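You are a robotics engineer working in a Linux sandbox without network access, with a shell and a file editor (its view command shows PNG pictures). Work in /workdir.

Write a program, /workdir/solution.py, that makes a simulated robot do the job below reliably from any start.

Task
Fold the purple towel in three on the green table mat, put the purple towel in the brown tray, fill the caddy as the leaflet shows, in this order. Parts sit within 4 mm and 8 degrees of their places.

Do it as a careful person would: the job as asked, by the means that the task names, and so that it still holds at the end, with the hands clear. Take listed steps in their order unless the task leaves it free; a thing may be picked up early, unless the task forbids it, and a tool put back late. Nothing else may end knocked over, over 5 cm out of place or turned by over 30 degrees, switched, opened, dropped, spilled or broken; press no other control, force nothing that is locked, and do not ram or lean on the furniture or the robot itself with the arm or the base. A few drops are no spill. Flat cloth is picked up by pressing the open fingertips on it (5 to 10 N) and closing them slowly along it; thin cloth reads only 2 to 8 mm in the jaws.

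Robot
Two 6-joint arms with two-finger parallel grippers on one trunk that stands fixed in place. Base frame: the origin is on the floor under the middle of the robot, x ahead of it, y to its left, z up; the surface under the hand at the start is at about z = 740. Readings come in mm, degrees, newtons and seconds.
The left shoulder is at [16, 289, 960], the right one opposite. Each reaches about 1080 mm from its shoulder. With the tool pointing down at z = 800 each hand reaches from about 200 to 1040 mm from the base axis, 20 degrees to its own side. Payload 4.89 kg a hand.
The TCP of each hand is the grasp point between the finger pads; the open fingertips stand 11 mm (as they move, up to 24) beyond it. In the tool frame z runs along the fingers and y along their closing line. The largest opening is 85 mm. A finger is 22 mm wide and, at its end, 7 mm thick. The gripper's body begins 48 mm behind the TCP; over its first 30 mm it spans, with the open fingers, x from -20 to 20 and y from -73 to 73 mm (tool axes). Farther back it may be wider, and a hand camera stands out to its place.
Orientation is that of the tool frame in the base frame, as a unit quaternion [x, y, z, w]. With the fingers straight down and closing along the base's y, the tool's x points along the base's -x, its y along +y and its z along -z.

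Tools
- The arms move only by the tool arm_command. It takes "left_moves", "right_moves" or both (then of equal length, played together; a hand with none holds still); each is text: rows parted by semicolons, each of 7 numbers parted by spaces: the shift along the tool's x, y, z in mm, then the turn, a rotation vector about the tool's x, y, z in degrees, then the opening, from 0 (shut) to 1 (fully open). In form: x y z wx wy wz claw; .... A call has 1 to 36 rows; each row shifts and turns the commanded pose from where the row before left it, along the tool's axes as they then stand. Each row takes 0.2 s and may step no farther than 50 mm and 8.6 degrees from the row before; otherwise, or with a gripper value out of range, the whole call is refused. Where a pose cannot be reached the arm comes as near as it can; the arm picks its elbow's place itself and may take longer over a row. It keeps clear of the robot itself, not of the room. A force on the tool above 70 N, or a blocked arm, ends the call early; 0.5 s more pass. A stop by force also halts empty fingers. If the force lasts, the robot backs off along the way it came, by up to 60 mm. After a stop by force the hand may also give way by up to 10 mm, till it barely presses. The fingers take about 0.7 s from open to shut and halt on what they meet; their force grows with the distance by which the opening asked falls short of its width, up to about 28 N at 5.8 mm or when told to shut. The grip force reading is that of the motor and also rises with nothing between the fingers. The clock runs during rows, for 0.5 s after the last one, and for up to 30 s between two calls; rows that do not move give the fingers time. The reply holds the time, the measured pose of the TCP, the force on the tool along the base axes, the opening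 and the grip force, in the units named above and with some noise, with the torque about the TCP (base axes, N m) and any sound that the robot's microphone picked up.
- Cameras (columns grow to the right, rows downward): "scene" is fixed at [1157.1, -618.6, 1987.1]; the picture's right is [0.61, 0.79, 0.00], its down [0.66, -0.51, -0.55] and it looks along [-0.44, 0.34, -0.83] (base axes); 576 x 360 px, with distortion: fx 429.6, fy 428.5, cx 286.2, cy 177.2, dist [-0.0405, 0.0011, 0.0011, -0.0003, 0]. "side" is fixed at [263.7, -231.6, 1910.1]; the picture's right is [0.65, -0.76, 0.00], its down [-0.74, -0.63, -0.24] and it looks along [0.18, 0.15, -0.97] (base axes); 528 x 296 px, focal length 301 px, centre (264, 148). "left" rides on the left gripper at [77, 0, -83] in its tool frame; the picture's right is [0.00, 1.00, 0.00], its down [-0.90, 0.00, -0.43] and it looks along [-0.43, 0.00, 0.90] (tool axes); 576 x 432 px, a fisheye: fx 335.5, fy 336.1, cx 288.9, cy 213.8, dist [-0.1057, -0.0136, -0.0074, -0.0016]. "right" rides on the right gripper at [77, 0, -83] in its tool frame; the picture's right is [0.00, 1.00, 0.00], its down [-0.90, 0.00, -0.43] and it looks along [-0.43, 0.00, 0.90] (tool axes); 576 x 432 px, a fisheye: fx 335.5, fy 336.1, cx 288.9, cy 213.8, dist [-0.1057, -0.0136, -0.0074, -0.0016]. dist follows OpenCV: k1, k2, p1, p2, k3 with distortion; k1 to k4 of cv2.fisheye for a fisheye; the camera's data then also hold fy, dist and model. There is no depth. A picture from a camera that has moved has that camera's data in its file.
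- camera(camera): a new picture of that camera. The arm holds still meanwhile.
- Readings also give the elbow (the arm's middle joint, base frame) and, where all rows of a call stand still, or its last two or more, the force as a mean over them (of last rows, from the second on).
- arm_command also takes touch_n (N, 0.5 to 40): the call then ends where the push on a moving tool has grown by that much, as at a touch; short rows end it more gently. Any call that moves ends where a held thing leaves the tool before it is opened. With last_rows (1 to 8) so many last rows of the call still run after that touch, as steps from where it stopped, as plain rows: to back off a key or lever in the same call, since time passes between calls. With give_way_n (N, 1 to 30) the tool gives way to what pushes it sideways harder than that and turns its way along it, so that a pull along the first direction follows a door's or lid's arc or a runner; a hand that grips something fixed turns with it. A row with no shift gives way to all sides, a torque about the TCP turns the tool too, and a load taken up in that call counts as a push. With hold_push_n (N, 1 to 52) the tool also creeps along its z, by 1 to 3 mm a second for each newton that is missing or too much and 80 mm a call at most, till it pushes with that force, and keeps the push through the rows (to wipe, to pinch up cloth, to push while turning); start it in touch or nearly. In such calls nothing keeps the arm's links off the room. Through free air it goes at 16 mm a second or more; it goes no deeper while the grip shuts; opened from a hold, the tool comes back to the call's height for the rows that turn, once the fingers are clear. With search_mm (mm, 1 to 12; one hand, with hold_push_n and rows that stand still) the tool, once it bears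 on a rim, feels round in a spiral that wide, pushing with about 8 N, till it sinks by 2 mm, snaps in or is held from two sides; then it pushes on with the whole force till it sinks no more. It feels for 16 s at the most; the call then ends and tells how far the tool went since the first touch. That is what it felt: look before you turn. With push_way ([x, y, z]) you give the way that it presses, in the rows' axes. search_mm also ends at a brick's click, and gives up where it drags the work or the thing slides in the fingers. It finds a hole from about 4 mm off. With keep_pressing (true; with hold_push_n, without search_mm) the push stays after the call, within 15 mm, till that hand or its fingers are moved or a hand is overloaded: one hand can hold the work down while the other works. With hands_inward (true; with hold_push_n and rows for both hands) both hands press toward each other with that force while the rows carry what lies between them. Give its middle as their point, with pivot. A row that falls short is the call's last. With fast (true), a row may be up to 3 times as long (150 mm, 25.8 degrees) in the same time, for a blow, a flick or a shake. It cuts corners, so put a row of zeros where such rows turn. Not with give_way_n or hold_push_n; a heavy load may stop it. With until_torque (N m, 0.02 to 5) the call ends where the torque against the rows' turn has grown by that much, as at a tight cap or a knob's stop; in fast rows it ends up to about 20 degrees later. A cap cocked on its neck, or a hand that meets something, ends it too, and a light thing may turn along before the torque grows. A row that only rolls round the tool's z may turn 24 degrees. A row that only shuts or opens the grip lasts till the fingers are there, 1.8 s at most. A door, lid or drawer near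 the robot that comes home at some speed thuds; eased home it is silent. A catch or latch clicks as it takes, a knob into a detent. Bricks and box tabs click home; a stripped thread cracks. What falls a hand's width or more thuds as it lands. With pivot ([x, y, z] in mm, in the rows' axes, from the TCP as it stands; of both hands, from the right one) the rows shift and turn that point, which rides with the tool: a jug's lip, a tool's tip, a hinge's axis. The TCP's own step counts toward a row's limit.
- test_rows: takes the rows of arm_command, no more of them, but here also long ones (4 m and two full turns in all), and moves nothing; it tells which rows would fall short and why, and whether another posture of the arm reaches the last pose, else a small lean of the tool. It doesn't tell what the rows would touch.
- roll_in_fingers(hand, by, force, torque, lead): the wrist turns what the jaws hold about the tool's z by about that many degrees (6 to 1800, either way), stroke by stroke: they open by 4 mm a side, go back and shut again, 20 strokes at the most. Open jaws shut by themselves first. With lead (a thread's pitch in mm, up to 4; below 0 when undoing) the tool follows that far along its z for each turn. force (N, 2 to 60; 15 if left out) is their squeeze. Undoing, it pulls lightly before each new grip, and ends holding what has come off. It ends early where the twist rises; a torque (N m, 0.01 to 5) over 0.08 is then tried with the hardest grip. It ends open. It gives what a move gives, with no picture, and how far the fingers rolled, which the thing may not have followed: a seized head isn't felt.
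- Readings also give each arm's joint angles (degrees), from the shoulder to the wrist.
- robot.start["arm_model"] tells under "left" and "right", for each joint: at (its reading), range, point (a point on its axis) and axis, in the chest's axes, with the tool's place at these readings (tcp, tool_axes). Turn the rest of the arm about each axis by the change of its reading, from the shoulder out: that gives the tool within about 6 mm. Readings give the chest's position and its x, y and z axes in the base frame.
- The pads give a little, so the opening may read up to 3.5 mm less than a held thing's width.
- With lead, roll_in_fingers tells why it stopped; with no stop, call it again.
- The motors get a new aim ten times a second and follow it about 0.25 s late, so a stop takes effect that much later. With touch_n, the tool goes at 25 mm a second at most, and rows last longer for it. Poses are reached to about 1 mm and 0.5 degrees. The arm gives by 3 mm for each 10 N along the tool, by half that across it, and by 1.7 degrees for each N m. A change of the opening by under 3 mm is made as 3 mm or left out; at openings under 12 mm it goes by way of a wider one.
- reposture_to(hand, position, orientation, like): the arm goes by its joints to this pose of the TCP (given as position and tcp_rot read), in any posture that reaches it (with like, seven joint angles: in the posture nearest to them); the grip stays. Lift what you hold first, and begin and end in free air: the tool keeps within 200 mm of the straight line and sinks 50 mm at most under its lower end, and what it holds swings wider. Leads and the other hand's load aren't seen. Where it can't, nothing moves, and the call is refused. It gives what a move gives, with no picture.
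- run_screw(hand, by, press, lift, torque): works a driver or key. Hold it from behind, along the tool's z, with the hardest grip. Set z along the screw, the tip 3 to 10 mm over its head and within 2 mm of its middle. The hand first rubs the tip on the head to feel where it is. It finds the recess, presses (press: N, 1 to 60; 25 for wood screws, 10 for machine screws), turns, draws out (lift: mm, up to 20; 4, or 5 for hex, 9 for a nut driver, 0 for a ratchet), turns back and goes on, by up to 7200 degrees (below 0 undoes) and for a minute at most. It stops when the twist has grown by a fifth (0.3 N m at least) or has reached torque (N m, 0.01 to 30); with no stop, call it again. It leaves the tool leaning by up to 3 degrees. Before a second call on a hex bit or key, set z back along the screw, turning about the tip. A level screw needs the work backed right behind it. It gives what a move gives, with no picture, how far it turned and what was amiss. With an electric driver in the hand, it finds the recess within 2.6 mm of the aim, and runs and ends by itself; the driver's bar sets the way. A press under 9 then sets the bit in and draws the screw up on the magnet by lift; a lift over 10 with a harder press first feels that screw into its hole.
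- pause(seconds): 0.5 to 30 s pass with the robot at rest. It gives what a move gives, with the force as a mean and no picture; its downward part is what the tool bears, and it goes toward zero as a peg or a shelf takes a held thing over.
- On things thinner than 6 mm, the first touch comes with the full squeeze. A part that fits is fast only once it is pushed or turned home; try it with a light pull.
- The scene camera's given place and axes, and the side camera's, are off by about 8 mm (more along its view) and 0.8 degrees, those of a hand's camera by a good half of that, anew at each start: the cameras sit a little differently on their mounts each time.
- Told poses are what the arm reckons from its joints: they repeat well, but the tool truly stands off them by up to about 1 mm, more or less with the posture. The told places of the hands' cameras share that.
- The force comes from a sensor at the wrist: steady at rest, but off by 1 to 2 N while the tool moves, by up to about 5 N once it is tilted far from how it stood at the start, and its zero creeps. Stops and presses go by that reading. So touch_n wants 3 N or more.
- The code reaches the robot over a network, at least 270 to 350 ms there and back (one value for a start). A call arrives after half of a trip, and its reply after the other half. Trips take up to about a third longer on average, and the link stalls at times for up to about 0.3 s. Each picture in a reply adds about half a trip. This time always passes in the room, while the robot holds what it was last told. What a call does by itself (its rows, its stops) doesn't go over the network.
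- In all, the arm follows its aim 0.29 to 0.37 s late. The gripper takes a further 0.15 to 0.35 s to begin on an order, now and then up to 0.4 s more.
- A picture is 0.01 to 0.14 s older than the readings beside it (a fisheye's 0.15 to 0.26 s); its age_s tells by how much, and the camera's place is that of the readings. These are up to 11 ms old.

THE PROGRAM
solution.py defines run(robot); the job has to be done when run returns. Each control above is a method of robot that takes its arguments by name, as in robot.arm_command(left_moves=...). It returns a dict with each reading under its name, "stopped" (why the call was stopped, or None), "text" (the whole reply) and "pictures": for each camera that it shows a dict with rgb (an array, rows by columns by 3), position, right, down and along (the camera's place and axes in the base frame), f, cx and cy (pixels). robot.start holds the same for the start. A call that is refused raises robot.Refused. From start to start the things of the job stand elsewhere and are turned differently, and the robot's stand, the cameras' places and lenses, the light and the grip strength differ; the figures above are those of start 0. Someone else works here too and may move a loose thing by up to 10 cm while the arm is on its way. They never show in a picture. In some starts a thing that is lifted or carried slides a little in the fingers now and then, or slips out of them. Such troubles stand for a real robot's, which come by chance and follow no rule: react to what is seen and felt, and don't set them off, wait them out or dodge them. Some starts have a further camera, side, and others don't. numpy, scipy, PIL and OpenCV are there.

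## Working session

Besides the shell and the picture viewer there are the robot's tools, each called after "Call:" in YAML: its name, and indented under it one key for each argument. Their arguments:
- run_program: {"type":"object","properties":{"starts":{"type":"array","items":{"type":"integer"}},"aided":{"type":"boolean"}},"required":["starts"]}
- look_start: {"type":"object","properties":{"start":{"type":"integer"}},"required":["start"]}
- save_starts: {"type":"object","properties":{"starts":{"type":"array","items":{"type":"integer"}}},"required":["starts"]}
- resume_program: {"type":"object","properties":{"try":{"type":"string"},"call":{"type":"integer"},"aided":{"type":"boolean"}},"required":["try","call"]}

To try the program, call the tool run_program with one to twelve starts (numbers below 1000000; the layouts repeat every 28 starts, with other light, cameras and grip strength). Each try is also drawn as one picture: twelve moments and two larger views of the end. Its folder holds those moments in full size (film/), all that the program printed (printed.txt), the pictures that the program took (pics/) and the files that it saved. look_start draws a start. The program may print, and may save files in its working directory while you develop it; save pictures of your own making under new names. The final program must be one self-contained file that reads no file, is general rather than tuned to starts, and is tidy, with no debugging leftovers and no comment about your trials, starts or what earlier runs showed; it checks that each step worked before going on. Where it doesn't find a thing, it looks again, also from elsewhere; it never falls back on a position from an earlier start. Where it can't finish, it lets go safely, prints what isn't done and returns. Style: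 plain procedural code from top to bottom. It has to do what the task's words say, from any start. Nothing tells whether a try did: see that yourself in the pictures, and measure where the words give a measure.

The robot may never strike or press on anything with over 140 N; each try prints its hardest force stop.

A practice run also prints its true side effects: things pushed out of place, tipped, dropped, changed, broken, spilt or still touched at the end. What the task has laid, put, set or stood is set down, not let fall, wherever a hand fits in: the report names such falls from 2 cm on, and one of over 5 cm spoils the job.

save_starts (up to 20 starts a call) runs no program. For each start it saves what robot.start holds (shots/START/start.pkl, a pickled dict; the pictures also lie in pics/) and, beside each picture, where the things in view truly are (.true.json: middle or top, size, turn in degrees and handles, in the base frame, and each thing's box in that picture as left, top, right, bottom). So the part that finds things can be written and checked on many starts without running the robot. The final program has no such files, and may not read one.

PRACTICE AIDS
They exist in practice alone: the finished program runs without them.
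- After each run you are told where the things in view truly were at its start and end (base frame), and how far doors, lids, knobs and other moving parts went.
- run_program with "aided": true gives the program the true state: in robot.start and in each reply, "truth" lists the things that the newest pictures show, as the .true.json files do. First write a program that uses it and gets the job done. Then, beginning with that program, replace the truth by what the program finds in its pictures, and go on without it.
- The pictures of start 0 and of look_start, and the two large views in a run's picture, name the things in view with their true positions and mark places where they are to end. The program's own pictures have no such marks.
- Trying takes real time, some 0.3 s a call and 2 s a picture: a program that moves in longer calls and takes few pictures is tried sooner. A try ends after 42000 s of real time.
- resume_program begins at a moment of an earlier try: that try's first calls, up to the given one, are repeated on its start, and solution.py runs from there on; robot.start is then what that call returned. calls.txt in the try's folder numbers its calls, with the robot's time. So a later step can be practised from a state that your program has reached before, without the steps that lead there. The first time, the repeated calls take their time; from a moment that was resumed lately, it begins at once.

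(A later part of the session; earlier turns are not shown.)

Call:
run_program:
  starts: [14000,14029,14058,14087,14116,14145,14174,14203,14232,14261,14290,14319]

```text
start 14000: the program ran to its end; ended at 590 s after 268 calls; force stops 0; side effects: none; picture: runs/101_start14000/film.png
truly, at the start (base frame, mm): purple towel middle [505.0, -159.0, 743.0], its own corners [[349.0, -383.0, 744.0], [647.0, -386.0, 743.0], [655.0, 56.0, 745.0], [357.0, 59.0, 742.0]], 100% lying open; green table mat top [505.0, -160.0, 740.0], turned -90.0 degrees; tray top [493.0, -528.0, 745.0], turned -85.0 degrees; white soap caddy middle [592.0, 118.0, 759.0], turned -120.0 degrees; slatted drainer middle [369.0, 251.0, 756.0], turned -54.0 degrees; pink soap middle [360.0, 48.0, 754.0], turned -88.0 degrees; small orange bottle middle [457.0, 146.0, 784.0], turned 104.0 degrees; small green bottle middle [440.0, 59.0, 757.0], turned -4.0 degrees; small blue bottle middle [620.0, 241.0, 784.0], turned -75.0 degrees; caddy board middle [504.0, 189.0, 744.0], turned -89.0 degrees; brown tray middle [493.0, -528.0, 754.0], turned -85.0 degrees; leaflet middle [873.0, -9.0, 873.0], turned -97.0 degrees; green linen box middle [660.0, 370.0, 775.0], turned -90.0 degrees; teal t-shirt middle [840.0, -663.0, 770.0], its own corners (two of the hem, then the upper outer ends) [[786.0, -679.0, 741.0], [798.0, -617.0, 741.0], [822.0, -567.0, 741.0], [885.0, -681.0, 741.0]], the middle of its top edge [828.0, -612.0, 773.0], 21% lying open
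truly, at the end (base frame, mm): purple towel middle [492.0, -535.0, 758.0], its own corners [[332.0, -493.0, 749.0], [622.0, -448.0, 779.0], [642.0, -581.0, 756.0], [357.0, -583.0, 752.0]], 32% lying open; green table mat top [505.0, -160.0, 740.0], turned -90.0 degrees; tray top [493.0, -528.0, 745.0], turned -85.0 degrees; white soap caddy middle [593.0, 118.0, 759.0], turned -120.0 degrees; slatted drainer middle [571.0, 130.0, 765.0], turned -121.0 degrees; pink soap middle [572.0, 130.0, 782.0], turned -121.0 degrees; small orange bottle middle [645.0, 139.0, 793.0], turned 162.0 degrees; small green bottle middle [622.0, 101.0, 793.0], turned -43.0 degrees; small blue bottle middle [599.0, 62.0, 793.0], turned -136.0 degrees; brown tray middle [493.0, -528.0, 754.0], turned -85.0 degrees; green linen box middle [660.0, 370.0, 775.0], turned -90.0 degrees; caddy board middle [504.0, 189.0, 744.0], turned -89.0 degrees
Done: the towel lies folded in the tray and the caddy is filled.

start 14029: the program ran to its end; ended at 724 s after 379 calls; force stops 0; side effects: none; picture: runs/101_start14029/film.png
truly, at the start (base frame, mm): purple towel middle [605.0, -259.0, 743.0], its own corners [[449.0, -482.0, 746.0], [747.0, -486.0, 743.0], [755.0, -44.0, 745.0], [457.0, -41.0, 743.0]], 100% lying open; green table mat top [605.0, -260.0, 740.0], turned -90.0 degrees; tray top [612.0, -629.0, 745.0], turned -99.0 degrees; white soap caddy middle [697.0, 3.0, 759.0], turned -57.0 degrees; slatted drainer middle [459.0, 175.0, 756.0], turned 110.0 degrees; pink soap middle [519.0, 27.0, 757.0], turned 114.0 degrees; small orange bottle middle [527.0, -54.0, 781.0], turned -73.0 degrees; small green bottle middle [580.0, 4.0, 784.0], turned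 -53.0 degrees; small blue bottle middle [605.0, 146.0, 784.0], turned 93.0 degrees; brown tray middle [612.0, -629.0, 754.0], turned -99.0 degrees; caddy board middle [601.0, 91.0, 744.0], turned -89.0 degrees; green linen box middle [760.0, 270.0, 775.0], turned -90.0 degrees
truly, at the end (base frame, mm): purple towel middle [614.0, -639.0, 758.0], its own corners [[479.0, -548.0, 767.0], [765.0, -606.0, 754.0], [746.0, -683.0, 767.0], [457.0, -671.0, 757.0]], 31% lying open; green table mat top [605.0, -260.0, 740.0], turned -90.0 degrees; tray top [612.0, -629.0, 745.0], turned -99.0 degrees; white soap caddy middle [697.0, 3.0, 759.0], turned -57.0 degrees; slatted drainer middle [676.0, -10.0, 765.0], turned 123.0 degrees; pink soap middle [677.0, -10.0, 782.0], turned 123.0 degrees; small orange bottle middle [702.0, 59.0, 793.0], turned -71.0 degrees; small green bottle middle [726.0, 22.0, 793.0], turned -37.0 degrees; small blue bottle middle [750.0, -16.0, 793.0], turned 37.0 degrees; brown tray middle [612.0, -629.0, 754.0], turned -99.0 degrees; green linen box middle [760.0, 270.0, 775.0], turned -90.0 degrees
Done: the towel lies folded in the tray and the caddy is filled.

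start 14058: the program ran to its end; ended at 614 s after 281 calls; force stops 0; side effects: none; picture: runs/101_start14058/film.png
truly, at the start (base frame, mm): purple towel middle [605.0, -159.0, 743.0], its own corners [[449.0, -383.0, 744.0], [747.0, -386.0, 743.0], [755.0, 56.0, 745.0], [457.0, 59.0, 743.0]], 100% lying open; green table mat top [605.0, -160.0, 740.0], turned -90.0 degrees; tray top [602.0, -544.0, 745.0], turned -79.0 degrees; white soap caddy middle [710.0, 136.0, 759.0], turned 154.0 degrees; slatted drainer middle [444.0, 288.0, 754.0], turned -74.0 degrees; pink soap middle [517.0, 29.0, 755.0], turned -8.0 degrees; small orange bottle middle [491.0, 98.0, 784.0], turned 84.0 degrees; small green bottle middle [586.0, 100.0, 784.0], turned -100.0 degrees; small blue bottle middle [613.0, 267.0, 784.0], turned 24.0 degrees; brown tray middle [602.0, -544.0, 754.0], turned -79.0 degrees; caddy board middle [577.0, 182.0, 744.0], turned -90.0 degrees; green linen box middle [750.0, 372.0, 775.0], turned -89.0 degrees
truly, at the end (base frame, mm): purple towel middle [602.0, -539.0, 759.0], its own corners [[449.0, -483.0, 776.0], [719.0, -453.0, 748.0], [739.0, -553.0, 754.0], [462.0, -617.0, 758.0]], 31% lying open; green table mat top [605.0, -160.0, 740.0], turned -90.0 degrees; tray top [602.0, -544.0, 745.0], turned -79.0 degrees; white soap caddy middle [710.0, 136.0, 759.0], turned 154.0 degrees; slatted drainer middle [721.0, 159.0, 765.0], turned -26.0 degrees; pink soap middle [721.0, 157.0, 782.0], turned -26.0 degrees; small orange bottle middle [736.0, 86.0, 793.0], turned 89.0 degrees; small green bottle middle [696.0, 105.0, 793.0], turned -109.0 degrees; small blue bottle middle [655.0, 125.0, 793.0], turned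 13.0 degrees; brown tray middle [602.0, -544.0, 754.0], turned -79.0 degrees; green linen box middle [750.0, 372.0, 775.0], turned -89.0 degrees; caddy board middle [577.0, 182.0, 744.0], turned -90.0 degrees
Done: the towel lies folded in the tray and the caddy is filled.

start 14087: the program ran to its end; ended at 625 s after 282 calls; force stops 0; side effects: none; picture: runs/101_start14087/film.png
truly, at the start (base frame, mm): purple towel middle [505.0, -259.0, 743.0], its own corners [[349.0, -483.0, 744.0], [647.0, -486.0, 743.0], [655.0, -44.0, 745.0], [357.0, -41.0, 742.0]], 100% lying open; green table mat top [505.0, -260.0, 740.0], turned -90.0 degrees; tray top [499.0, -623.0, 745.0], turned -95.0 degrees; white soap caddy middle [624.0, 20.0, 759.0], turned 58.0 degrees; slatted drainer middle [353.0, 144.0, 756.0], turned -124.0 degrees; pink soap middle [358.0, -66.0, 754.0], turned -165.0 degrees; small orange bottle middle [481.0, 88.0, 784.0], turned -113.0 degrees; small green bottle middle [449.0, -72.0, 781.0], turned -1.0 degrees; small blue bottle middle [450.0, 147.0, 784.0], turned -90.0 degrees; brown tray middle [499.0, -623.0, 754.0], turned -95.0 degrees; caddy board middle [490.0, 85.0, 744.0], turned -90.0 degrees
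truly, at the end (base frame, mm): purple towel middle [498.0, -624.0, 758.0], its own corners [[349.0, -556.0, 748.0], [642.0, -565.0, 780.0], [630.0, -698.0, 756.0], [367.0, -661.0, 756.0]], 33% lying open; green table mat top [505.0, -260.0, 740.0], turned -90.0 degrees; tray top [499.0, -623.0, 745.0], turned -95.0 degrees; white soap caddy middle [624.0, 20.0, 759.0], turned 58.0 degrees; slatted drainer middle [645.0, 6.0, 765.0], turned -122.0 degrees; pink soap middle [645.0, 8.0, 782.0], turned -122.0 degrees; small orange bottle middle [572.0, 0.0, 793.0], turned -56.0 degrees; small green bottle middle [595.0, 38.0, 793.0], turned -1.0 degrees; small blue bottle middle [619.0, 77.0, 793.0], turned -31.0 degrees; brown tray middle [499.0, -623.0, 754.0], turned -95.0 degrees; green linen box middle [666.0, 261.0, 775.0], turned -90.0 degrees
Done: the towel lies folded in the tray and the caddy is filled.

start 14116: the program ran to its end; ended at 575 s after 260 calls; force stops 0; side effects: none; picture: runs/101_start14116/film.png
truly, at the start (base frame, mm): purple towel middle [455.0, -109.0, 743.0], its own corners [[299.0, -333.0, 744.0], [597.0, -336.0, 743.0], [605.0, 106.0, 745.0], [307.0, 109.0, 743.0]], 100% lying open; green table mat top [455.0, -110.0, 740.0], turned -90.0 degrees; tray top [467.0, -512.0, 745.0], turned -85.0 degrees; white soap caddy middle [556.0, 181.0, 759.0], turned 33.0 degrees; slatted drainer middle [390.0, 312.0, 756.0], turned -46.0 degrees; pink soap middle [311.0, 112.0, 756.0], turned -124.0 degrees; small orange bottle middle [401.0, 86.0, 781.0], turned -176.0 degrees; small green bottle middle [407.0, 228.0, 784.0], turned -164.0 degrees; small blue bottle middle [466.0, 313.0, 784.0], turned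 79.0 degrees; green linen box middle [610.0, 420.0, 775.0], turned -90.0 degrees; leaflet middle [826.0, -37.0, 873.0], turned -97.0 degrees; caddy board middle [434.0, 234.0, 744.0], turned -88.0 degrees; brown tray middle [467.0, -512.0, 754.0], turned -85.0 degrees
truly, at the end (base frame, mm): purple towel middle [460.0, -516.0, 758.0], its own corners [[300.0, -466.0, 748.0], [591.0, -432.0, 782.0], [604.0, -562.0, 756.0], [319.0, -572.0, 755.0]], 33% lying open; green table mat top [455.0, -110.0, 740.0], turned -90.0 degrees; tray top [467.0, -512.0, 745.0], turned -85.0 degrees; white soap caddy middle [556.0, 181.0, 759.0], turned 33.0 degrees; slatted drainer middle [570.0, 159.0, 765.0], turned 33.0 degrees; pink soap middle [570.0, 160.0, 782.0], turned -147.0 degrees; small orange bottle middle [500.0, 185.0, 793.0], turned -128.0 degrees; small green bottle middle [538.0, 209.0, 793.0], turned -161.0 degrees; small blue bottle middle [577.0, 234.0, 793.0], turned 113.0 degrees; brown tray middle [467.0, -512.0, 754.0], turned -85.0 degrees; green linen box middle [610.0, 420.0, 775.0], turned -90.0 degrees; caddy board middle [434.0, 234.0, 744.0], turned -88.0 degrees; banded pack of pillowcases middle [378.0, -886.0, 967.0], turned 179.0 degrees; banded pack of pillowcases middle [378.0, -886.0, 932.0], turned -178.0 degrees; banded pack of pillowcases middle [377.0, -886.0, 897.0], turned -178.0 degrees; teal t-shirt middle [790.0, -613.0, 770.0], its own corners (two of the hem, then the upper outer ends) [[736.0, -629.0, 741.0], [748.0, -567.0, 741.0], [772.0, -517.0, 741.0], [835.0, -631.0, 741.0]], the middle of its top edge [778.0, -562.0, 773.0], 21% lying open
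Done: the towel lies folded in the tray and the caddy is filled.

start 14145: the program ran to its end; ended at 497 s after 217 calls; force stops 0; side effects: none; picture: runs/101_start14145/film.png
truly, at the start (base frame, mm): purple towel middle [405.0, -209.0, 743.0], its own corners [[249.0, -433.0, 744.0], [547.0, -436.0, 743.0], [555.0, 6.0, 745.0], [257.0, 9.0, 743.0]], 100% lying open; green table mat top [405.0, -210.0, 740.0], turned -90.0 degrees; tray top [396.0, -591.0, 745.0], turned -82.0 degrees; white soap caddy middle [511.0, 142.0, 759.0], turned -90.0 degrees; slatted drainer middle [268.0, 227.0, 753.0], turned 175.0 degrees; pink soap middle [316.0, 119.0, 757.0], turned -14.0 degrees; small orange bottle middle [419.0, 33.0, 776.0], turned 156.0 degrees; small green bottle middle [338.0, 39.0, 776.0], turned 112.0 degrees; small blue bottle middle [342.0, 222.0, 784.0], turned 63.0 degrees; caddy board middle [419.0, 142.0, 744.0], turned -90.0 degrees; leaflet middle [745.0, -185.0, 873.0], turned -105.0 degrees; green linen box middle [560.0, 320.0, 775.0], turned -90.0 degrees; brown tray middle [396.0, -591.0, 754.0], turned -82.0 degrees; teal t-shirt middle [740.0, -713.0, 770.0], its own corners (two of the hem, then the upper outer ends) [[686.0, -729.0, 741.0], [698.0, -667.0, 741.0], [722.0, -617.0, 741.0], [785.0, -731.0, 741.0]], the middle of its top edge [728.0, -662.0, 773.0], 21% lying open
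truly, at the end (base frame, mm): purple towel middle [392.0, -596.0, 759.0], its own corners [[234.0, -566.0, 748.0], [521.0, -510.0, 781.0], [538.0, -637.0, 756.0], [265.0, -645.0, 756.0]], 30% lying open; green table mat top [405.0, -210.0, 740.0], turned -90.0 degrees; tray top [396.0, -591.0, 745.0], turned -82.0 degrees; white soap caddy middle [512.0, 145.0, 759.0], turned -91.0 degrees; slatted drainer middle [488.0, 145.0, 765.0], turned 89.0 degrees; pink soap middle [488.0, 145.0, 782.0], turned -91.0 degrees; small orange bottle middle [547.0, 189.0, 793.0], turned 97.0 degrees; small green bottle middle [546.0, 145.0, 793.0], turned 111.0 degrees; small blue bottle middle [546.0, 100.0, 793.0], turned 3.0 degrees; brown tray middle [396.0, -591.0, 754.0], turned -82.0 degrees; green linen box middle [560.0, 320.0, 775.0], turned -90.0 degrees; caddy board middle [419.0, 142.0, 744.0], turned -90.0 degrees; leaflet middle [745.0, -185.0, 873.0], turned -105.0 degrees
Done: the towel lies folded in the tray and the caddy is filled.

start 14174: the program ran to its end; ended at 546 s after 267 calls; force stops 0; side effects: none; picture: runs/101_start14174/film.png
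truly, at the start (base frame, mm): purple towel middle [605.0, -209.0, 743.0], its own corners [[449.0, -433.0, 744.0], [747.0, -436.0, 743.0], [755.0, 6.0, 745.0], [457.0, 9.0, 743.0]], 100% lying open; green table mat top [605.0, -210.0, 740.0], turned -90.0 degrees; tray top [603.0, -614.0, 745.0], turned -103.0 degrees; white soap caddy middle [715.0, 124.0, 759.0], turned 169.0 degrees; slatted drainer middle [529.0, 228.0, 756.0], turned -74.0 degrees; pink soap middle [511.0, 109.0, 757.0], turned 172.0 degrees; small orange bottle middle [596.0, 89.0, 784.0], turned -74.0 degrees; small green bottle middle [632.0, -19.0, 781.0], turned -116.0 degrees; small blue bottle middle [445.0, 50.0, 776.0], turned -146.0 degrees; caddy board middle [638.0, 142.0, 744.0], turned -91.0 degrees; green linen box middle [732.0, 324.0, 775.0], turned -88.0 degrees; brown tray middle [603.0, -614.0, 754.0], turned -103.0 degrees
truly, at the end (base frame, mm): purple towel middle [607.0, -623.0, 760.0], its own corners [[483.0, -519.0, 774.0], [744.0, -592.0, 748.0], [726.0, -688.0, 755.0], [449.0, -645.0, 751.0]], 30% lying open; green table mat top [605.0, -210.0, 740.0], turned -90.0 degrees; tray top [603.0, -614.0, 745.0], turned -103.0 degrees; white soap caddy middle [715.0, 124.0, 759.0], turned 169.0 degrees; slatted drainer middle [719.0, 147.0, 765.0], turned -11.0 degrees; pink soap middle [720.0, 147.0, 782.0], turned 169.0 degrees; small orange bottle middle [753.0, 81.0, 793.0], turned -72.0 degrees; small green bottle middle [707.0, 90.0, 793.0], turned -143.0 degrees; small blue bottle middle [663.0, 98.0, 793.0], turned -100.0 degrees; brown tray middle [603.0, -614.0, 754.0], turned -103.0 degrees; green linen box middle [732.0, 324.0, 775.0], turned -88.0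 degrees
Done: the towel lies folded in the tray and the caddy is filled.

start 14203: the program ran to its end; ended at 696 s after 321 calls; force stops 0; side effects: none; picture: runs/101_start14203/film.png
truly, at the start (base frame, mm): purple towel middle [555.0, -159.0, 743.0], its own corners [[399.0, -383.0, 744.0], [697.0, -386.0, 743.0], [705.0, 56.0, 745.0], [407.0, 59.0, 743.0]], 100% lying open; green table mat top [555.0, -160.0, 740.0], turned -90.0 degrees; tray top [545.0, -574.0, 745.0], turned -96.0 degrees; white soap caddy middle [688.0, 199.0, 759.0], turned 37.0 degrees; slatted drainer middle [395.0, 196.0, 756.0], turned -4.0 degrees; pink soap middle [422.0, 130.0, 757.0], turned 0.0 degrees; small orange bottle middle [439.0, 47.0, 781.0], turned -119.0 degrees; small green bottle middle [608.0, 26.0, 781.0], turned 111.0 degrees; small blue bottle middle [335.0, 267.0, 753.0], turned 88.0 degrees; caddy board middle [540.0, 185.0, 744.0], turned -90.0 degrees; green linen box middle [710.0, 370.0, 775.0], turned -90.0 degrees; brown tray middle [545.0, -574.0, 754.0], turned -96.0 degrees; leaflet middle [926.0, -66.0, 873.0], turned -97.0 degrees
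truly, at the end (base frame, mm): purple towel middle [539.0, -575.0, 759.0], its own corners [[388.0, -517.0, 748.0], [684.0, -501.0, 773.0], [679.0, -640.0, 758.0], [395.0, -616.0, 756.0]], 33% lying open; green table mat top [555.0, -160.0, 740.0], turned -90.0 degrees; tray top [545.0, -574.0, 745.0], turned -96.0 degrees; white soap caddy middle [688.0, 199.0, 759.0], turned 37.0 degrees; slatted drainer middle [703.0, 179.0, 765.0], turned 37.0 degrees; pink soap middle [703.0, 180.0, 782.0], turned 37.0 degrees; small orange bottle middle [631.0, 199.0, 793.0], turned -62.0 degrees; small green bottle middle [668.0, 226.0, 793.0], turned 107.0 degrees; small blue bottle middle [704.0, 254.0, 793.0], turned -86.0 degrees; brown tray middle [545.0, -574.0, 754.0], turned -96.0 degrees; green linen box middle [710.0, 370.0, 775.0], turned -90.0 degrees; caddy board middle [540.0, 185.0, 744.0], turned -90.0 degrees
Done: the towel lies folded in the tray and the caddy is filled.

start 14232: the program ran to its end; ended at 730 s after 396 calls; force stops 0; side effects: none; picture: runs/101_start14232/film.png
truly, at the start (base frame, mm): purple towel middle [554.0, -159.0, 746.0], its own corners [[405.0, -375.0, 771.0], [694.0, -387.0, 743.0], [703.0, 55.0, 744.0], [410.0, 51.0, 756.0]], 99% lying open; green table mat top [555.0, -160.0, 740.0], turned -90.0 degrees; tray top [565.0, -483.0, 745.0], turned -105.0 degrees; white soap caddy middle [658.0, 169.0, 759.0], turned -91.0 degrees; slatted drainer middle [403.0, 252.0, 753.0], turned -91.0 degrees; pink soap middle [451.0, 27.0, 749.0], turned -134.0 degrees; small orange bottle middle [575.0, 35.0, 758.0], turned -3.0 degrees; small green bottle middle [493.0, 131.0, 784.0], turned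 1.0 degrees; small blue bottle middle [504.0, 228.0, 784.0], turned -136.0 degrees; caddy board middle [557.0, 172.0, 744.0], turned -91.0 degrees; green linen box middle [688.0, 373.0, 775.0], turned -89.0 degrees; brown tray middle [565.0, -483.0, 754.0], turned -105.0 degrees; leaflet middle [916.0, -50.0, 873.0], turned -84.0 degrees
truly, at the end (base frame, mm): purple towel middle [564.0, -481.0, 761.0], its own corners [[431.0, -385.0, 748.0], [719.0, -447.0, 763.0], [675.0, -574.0, 754.0], [412.0, -493.0, 754.0]], 31% lying open; green table mat top [555.0, -160.0, 740.0], turned -90.0 degrees; tray top [565.0, -483.0, 745.0], turned -105.0 degrees; white soap caddy middle [659.0, 169.0, 759.0], turned -91.0 degrees; slatted drainer middle [635.0, 170.0, 765.0], turned -91.0 degrees; pink soap middle [635.0, 169.0, 782.0], turned -91.0 degrees; small orange bottle middle [693.0, 214.0, 793.0], turned -91.0 degrees; small green bottle middle [693.0, 168.0, 793.0], turned 2.0 degrees; small blue bottle middle [692.0, 124.0, 793.0], turned 165.0 degrees; brown tray middle [565.0, -483.0, 754.0], turned -105.0 degrees; green linen box middle [688.0, 373.0, 775.0], turned -89.0 degrees; caddy board middle [557.0, 172.0, 744.0], turned -91.0 degrees
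Done: the towel lies folded in the tray and the caddy is filled.

start 14261: the program ran to its end; ended at 572 s after 260 calls; force stops 0; side effects: none; picture: runs/101_start14261/film.png
truly, at the start (base frame, mm): purple towel middle [505.0, -259.0, 743.0], its own corners [[349.0, -483.0, 744.0], [647.0, -486.0, 743.0], [655.0, -44.0, 745.0], [357.0, -41.0, 743.0]], 100% lying open; green table mat top [505.0, -260.0, 740.0], turned -90.0 degrees; tray top [506.0, -647.0, 745.0], turned -94.0 degrees; white soap caddy middle [623.0, 44.0, 759.0], turned -151.0 degrees; slatted drainer middle [337.0, 150.0, 755.0], turned -64.0 degrees; pink soap middle [361.0, -9.0, 756.0], turned -79.0 degrees; small orange bottle middle [485.0, 66.0, 784.0], turned 16.0 degrees; small green bottle middle [453.0, -68.0, 757.0], turned -16.0 degrees; small blue bottle middle [355.0, 56.0, 784.0], turned -67.0 degrees; caddy board middle [491.0, 78.0, 744.0], turned -94.0 degrees; leaflet middle [866.0, -149.0, 873.0], turned -80.0 degrees; green linen box middle [660.0, 270.0, 775.0], turned -90.0 degrees; brown tray middle [506.0, -647.0, 754.0], turned -94.0 degrees
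truly, at the end (base frame, mm): purple towel middle [503.0, -653.0, 758.0], its own corners [[354.0, -578.0, 748.0], [648.0, -594.0, 777.0], [641.0, -724.0, 756.0], [359.0, -681.0, 754.0]], 31% lying open; green table mat top [505.0, -260.0, 740.0], turned -90.0 degrees; tray top [506.0, -647.0, 745.0], turned -94.0 degrees; white soap caddy middle [623.0, 44.0, 759.0], turned -151.0 degrees; slatted drainer middle [611.0, 65.0, 765.0], turned -150.0 degrees; pink soap middle [611.0, 65.0, 782.0], turned -151.0 degrees; small orange bottle middle [678.0, 37.0, 793.0], turned 58.0 degrees; small green bottle middle [640.0, 14.0, 793.0], turned -79.0 degrees; small blue bottle middle [600.0, -7.0, 793.0], turned -37.0 degrees; brown tray middle [506.0, -647.0, 754.0], turned -94.0 degrees; green linen box middle [660.0, 270.0, 775.0], turned -90.0 degrees
Done: the towel lies folded in the tray and the caddy is filled.

start 14290: the program ran to its end; ended at 518 s after 268 calls; force stops 0; side effects: none; picture: runs/101_start14290/film.png
truly, at the start (base frame, mm): purple towel middle [555.0, -159.0, 743.0], its own corners [[399.0, -383.0, 744.0], [697.0, -386.0, 743.0], [705.0, 56.0, 745.0], [407.0, 59.0, 743.0]], 100% lying open; green table mat top [555.0, -160.0, 740.0], turned -90.0 degrees; tray top [579.0, -542.0, 745.0], turned -84.0 degrees; white soap caddy middle [674.0, 206.0, 759.0], turned -159.0 degrees; slatted drainer middle [386.0, 88.0, 753.0], turned -77.0 degrees; pink soap middle [534.0, 27.0, 755.0], turned 73.0 degrees; small orange bottle middle [461.0, 115.0, 761.0], turned 4.0 degrees; small green bottle middle [543.0, 100.0, 784.0], turned -172.0 degrees; small blue bottle middle [455.0, 315.0, 753.0], turned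 0.0 degrees; caddy board middle [540.0, 185.0, 744.0], turned -90.0 degrees; brown tray middle [579.0, -542.0, 754.0], turned -84.0 degrees; green linen box middle [693.0, 376.0, 775.0], turned -90.0 degrees; leaflet middle [896.0, -44.0, 873.0], turned -92.0 degrees
truly, at the end (base frame, mm): purple towel middle [555.0, -159.0, 743.0], its own corners [[399.0, -383.0, 744.0], [697.0, -386.0, 743.0], [705.0, 56.0, 745.0], [407.0, 59.0, 743.0]], 100% lying open; green table mat top [555.0, -160.0, 740.0], turned -90.0 degrees; tray top [579.0, -542.0, 745.0], turned -84.0 degrees; white soap caddy middle [674.0, 206.0, 759.0], turned -159.0 degrees; slatted drainer middle [383.0, 92.0, 753.0], turned -78.0 degrees; pink soap middle [513.0, 210.0, 757.0], turned 60.0 degrees; small orange bottle middle [461.0, 115.0, 761.0], turned 4.0 degrees; small green bottle middle [543.0, 100.0, 784.0], turned -172.0 degrees; small blue bottle middle [455.0, 315.0, 753.0], turned 0.0 degrees; brown tray middle [579.0, -542.0, 754.0], turned -84.0 degrees; green linen box middle [693.0, 376.0, 775.0], turned -90.0 degrees; caddy board middle [540.0, 185.0, 744.0], turned -90.0 degrees
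Stopped because the parts that are in the way could not be put aside. Not done: fold the towel, put it in the tray, fill the caddy.

start 14319: the program ran to its end; ended at 501 s after 225 calls; force stops 0; side effects: none; picture: runs/101_start14319/film.png
truly, at the start (base frame, mm): purple towel middle [555.0, -159.0, 743.0], its own corners [[399.0, -383.0, 744.0], [697.0, -386.0, 743.0], [705.0, 56.0, 745.0], [407.0, 59.0, 743.0]], 100% lying open; green table mat top [555.0, -160.0, 740.0], turned -90.0 degrees; tray top [551.0, -565.0, 745.0], turned -80.0 degrees; white soap caddy middle [674.0, 181.0, 759.0], turned 127.0 degrees; slatted drainer middle [380.0, 267.0, 753.0], turned 5.0 degrees; pink soap middle [446.0, 130.0, 757.0], turned -4.0 degrees; small orange bottle middle [539.0, 38.0, 781.0], turned -50.0 degrees; small green bottle middle [558.0, 134.0, 784.0], turned -10.0 degrees; small blue bottle middle [500.0, 247.0, 784.0], turned -90.0 degrees; caddy board middle [540.0, 185.0, 744.0], turned -90.0 degrees; green linen box middle [714.0, 365.0, 775.0], turned -89.0 degrees
truly, at the end (base frame, mm): purple towel middle [541.0, -570.0, 757.0], its own corners [[382.0, -532.0, 748.0], [672.0, -480.0, 773.0], [692.0, -599.0, 755.0], [408.0, -635.0, 751.0]], 33% lying open; green table mat top [555.0, -160.0, 740.0], turned -90.0 degrees; tray top [551.0, -565.0, 745.0], turned -80.0 degrees; white soap caddy middle [674.0, 181.0, 759.0], turned 127.0 degrees; slatted drainer middle [694.0, 196.0, 765.0], turned -53.0 degrees; pink soap middle [693.0, 196.0, 782.0], turned -53.0 degrees; small orange bottle middle [674.0, 125.0, 793.0], turned -103.0 degrees; small green bottle middle [647.0, 161.0, 793.0], turned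 0.0 degrees; small blue bottle middle [620.0, 197.0, 793.0], turned -98.0 degrees; brown tray middle [551.0, -565.0, 754.0], turned -80.0 degrees; green linen box middle [714.0, 365.0, 775.0], turned -89.0 degrees; caddy board middle [540.0, 185.0, 744.0], turned -90.0 degrees
Done: the towel lies folded in the tray and the caddy is filled.
```

```bash
cd /workdir && md5sum solution.py && ls runs/101_start14290 && cat runs/101_start14290/printed.txt && wc -l src/* && cat runs/101_start14290/calls.txt | cut -c1-200 | head -120
```

```text
a940d2cb8e9a6f0de04dd12be84676c9  solution.py
calls.txt
film
film.png
pics
printed.txt
solution.py
Stopped because the parts that are in the way could not be put aside. Not done: fold the towel, put it in the tray, fill the caddy.
   54 src/dev.py
   90 src/p0_head.py
  233 src/p1_motion.py
   95 src/p2_camera.py
   71 src/p3_fit.py
  182 src/p4_models.py
  133 src/p5_look.py
  407 src/p6_parts.py
  438 src/p7_towel.py
   33 src/p8_run.py
 1736 total
1 3.3 s arm_command
2 5.3 s arm_command
3 5.5 s camera
4 9.1 s arm_command
5 9.3 s camera
6 12.0 s arm_command
7 15.6 s arm_command
8 15.9 s camera
9 19.9 s arm_command
10 20.2 s camera
11 23.6 s arm_command
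12 23.9 s camera
13 27.1 s arm_command
14 27.4 s camera
15 31.9 s arm_command
16 32.2 s camera
17 41.9 s arm_command
18 42.2 s camera
19 46.1 s arm_command
20 46.4 s camera
21 48.8 s arm_command
22 49.1 s camera
23 51.5 s arm_command
24 53.4 s arm_command
25 54.6 s pause
26 54.9 s camera
27 57.9 s arm_command
28 61.2 s arm_command
29 64.4 s arm_command
30 65.9 s pause
31 66.2 s camera
32 68.1 s arm_command
33 70.0 s arm_command
34 71.3 s pause
35 72.3 s arm_command
36 75.7 s arm_command
37 79.2 s arm_command
38 79.5 s camera
39 81.9 s arm_command
40 82.2 s camera
41 85.5 s arm_command
42 85.8 s camera
43 88.1 s arm_command
44 88.4 s camera
45 91.1 s arm_command
46 93.0 s arm_command
47 94.3 s pause
48 94.6 s camera
49 97.4 s arm_command
50 100.7 s arm_command
51 104.6 s arm_command
52 105.9 s pause
53 106.2 s camera
54 108.4 s arm_command
55 110.5 s arm_command
56 111.7 s pause
57 112.8 s arm_command
58 116.2 s arm_command
59 119.0 s arm_command
60 119.3 s camera
61 121.7 s arm_command
62 122.0 s camera
63 126.3 s arm_command
64 126.6 s camera
65 129.0 s arm_command
66 129.3 s camera
67 132.0 s arm_command
68 133.9 s arm_command
69 135.2 s pause
70 135.5 s camera
71 138.1 s arm_command
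72 141.6 s arm_command
73 146.6 s arm_command
74 147.9 s pause
75 151.0 s arm_command
76 153.8 s arm_command
77 154.1 s camera
78 156.5 s arm_command
79 156.8 s camera
80 160.7 s arm_command
81 161.0 s camera
82 163.4 s arm_command
83 163.7 s camera
84 166.4 s arm_command
85 168.4 s arm_command
86 169.7 s pause
87 170.0 s camera
88 172.7 s arm_command
89 176.0 s arm_command
90 179.8 s arm_command
91 181.1 s pause
92 184.2 s arm_command
93 187.0 s arm_command
94 187.4 s camera
95 189.7 s arm_command
96 190.0 s camera
97 194.0 s arm_command
98 194.2 s camera
99 196.6 s arm_command
100 196.9 s camera
101 199.5 s arm_command
102 201.4 s arm_command
103 202.7 s pause
104 203.0 s camera
105 205.7 s arm_command
106 209.0 s arm_command
107 214.0 s arm_command
108 215.2 s pause
109 215.6 s camera
110 217.6 s arm_command
111 219.8 s arm_command
112 221.1 s pause
113 222.2 s arm_command
114 225.5 s arm_command
115 228.3 s arm_command
116 228.7 s camera
117 231.0 s arm_command
118 231.3 s camera
119 235.0 s arm_command
120 235.3 s camera
```

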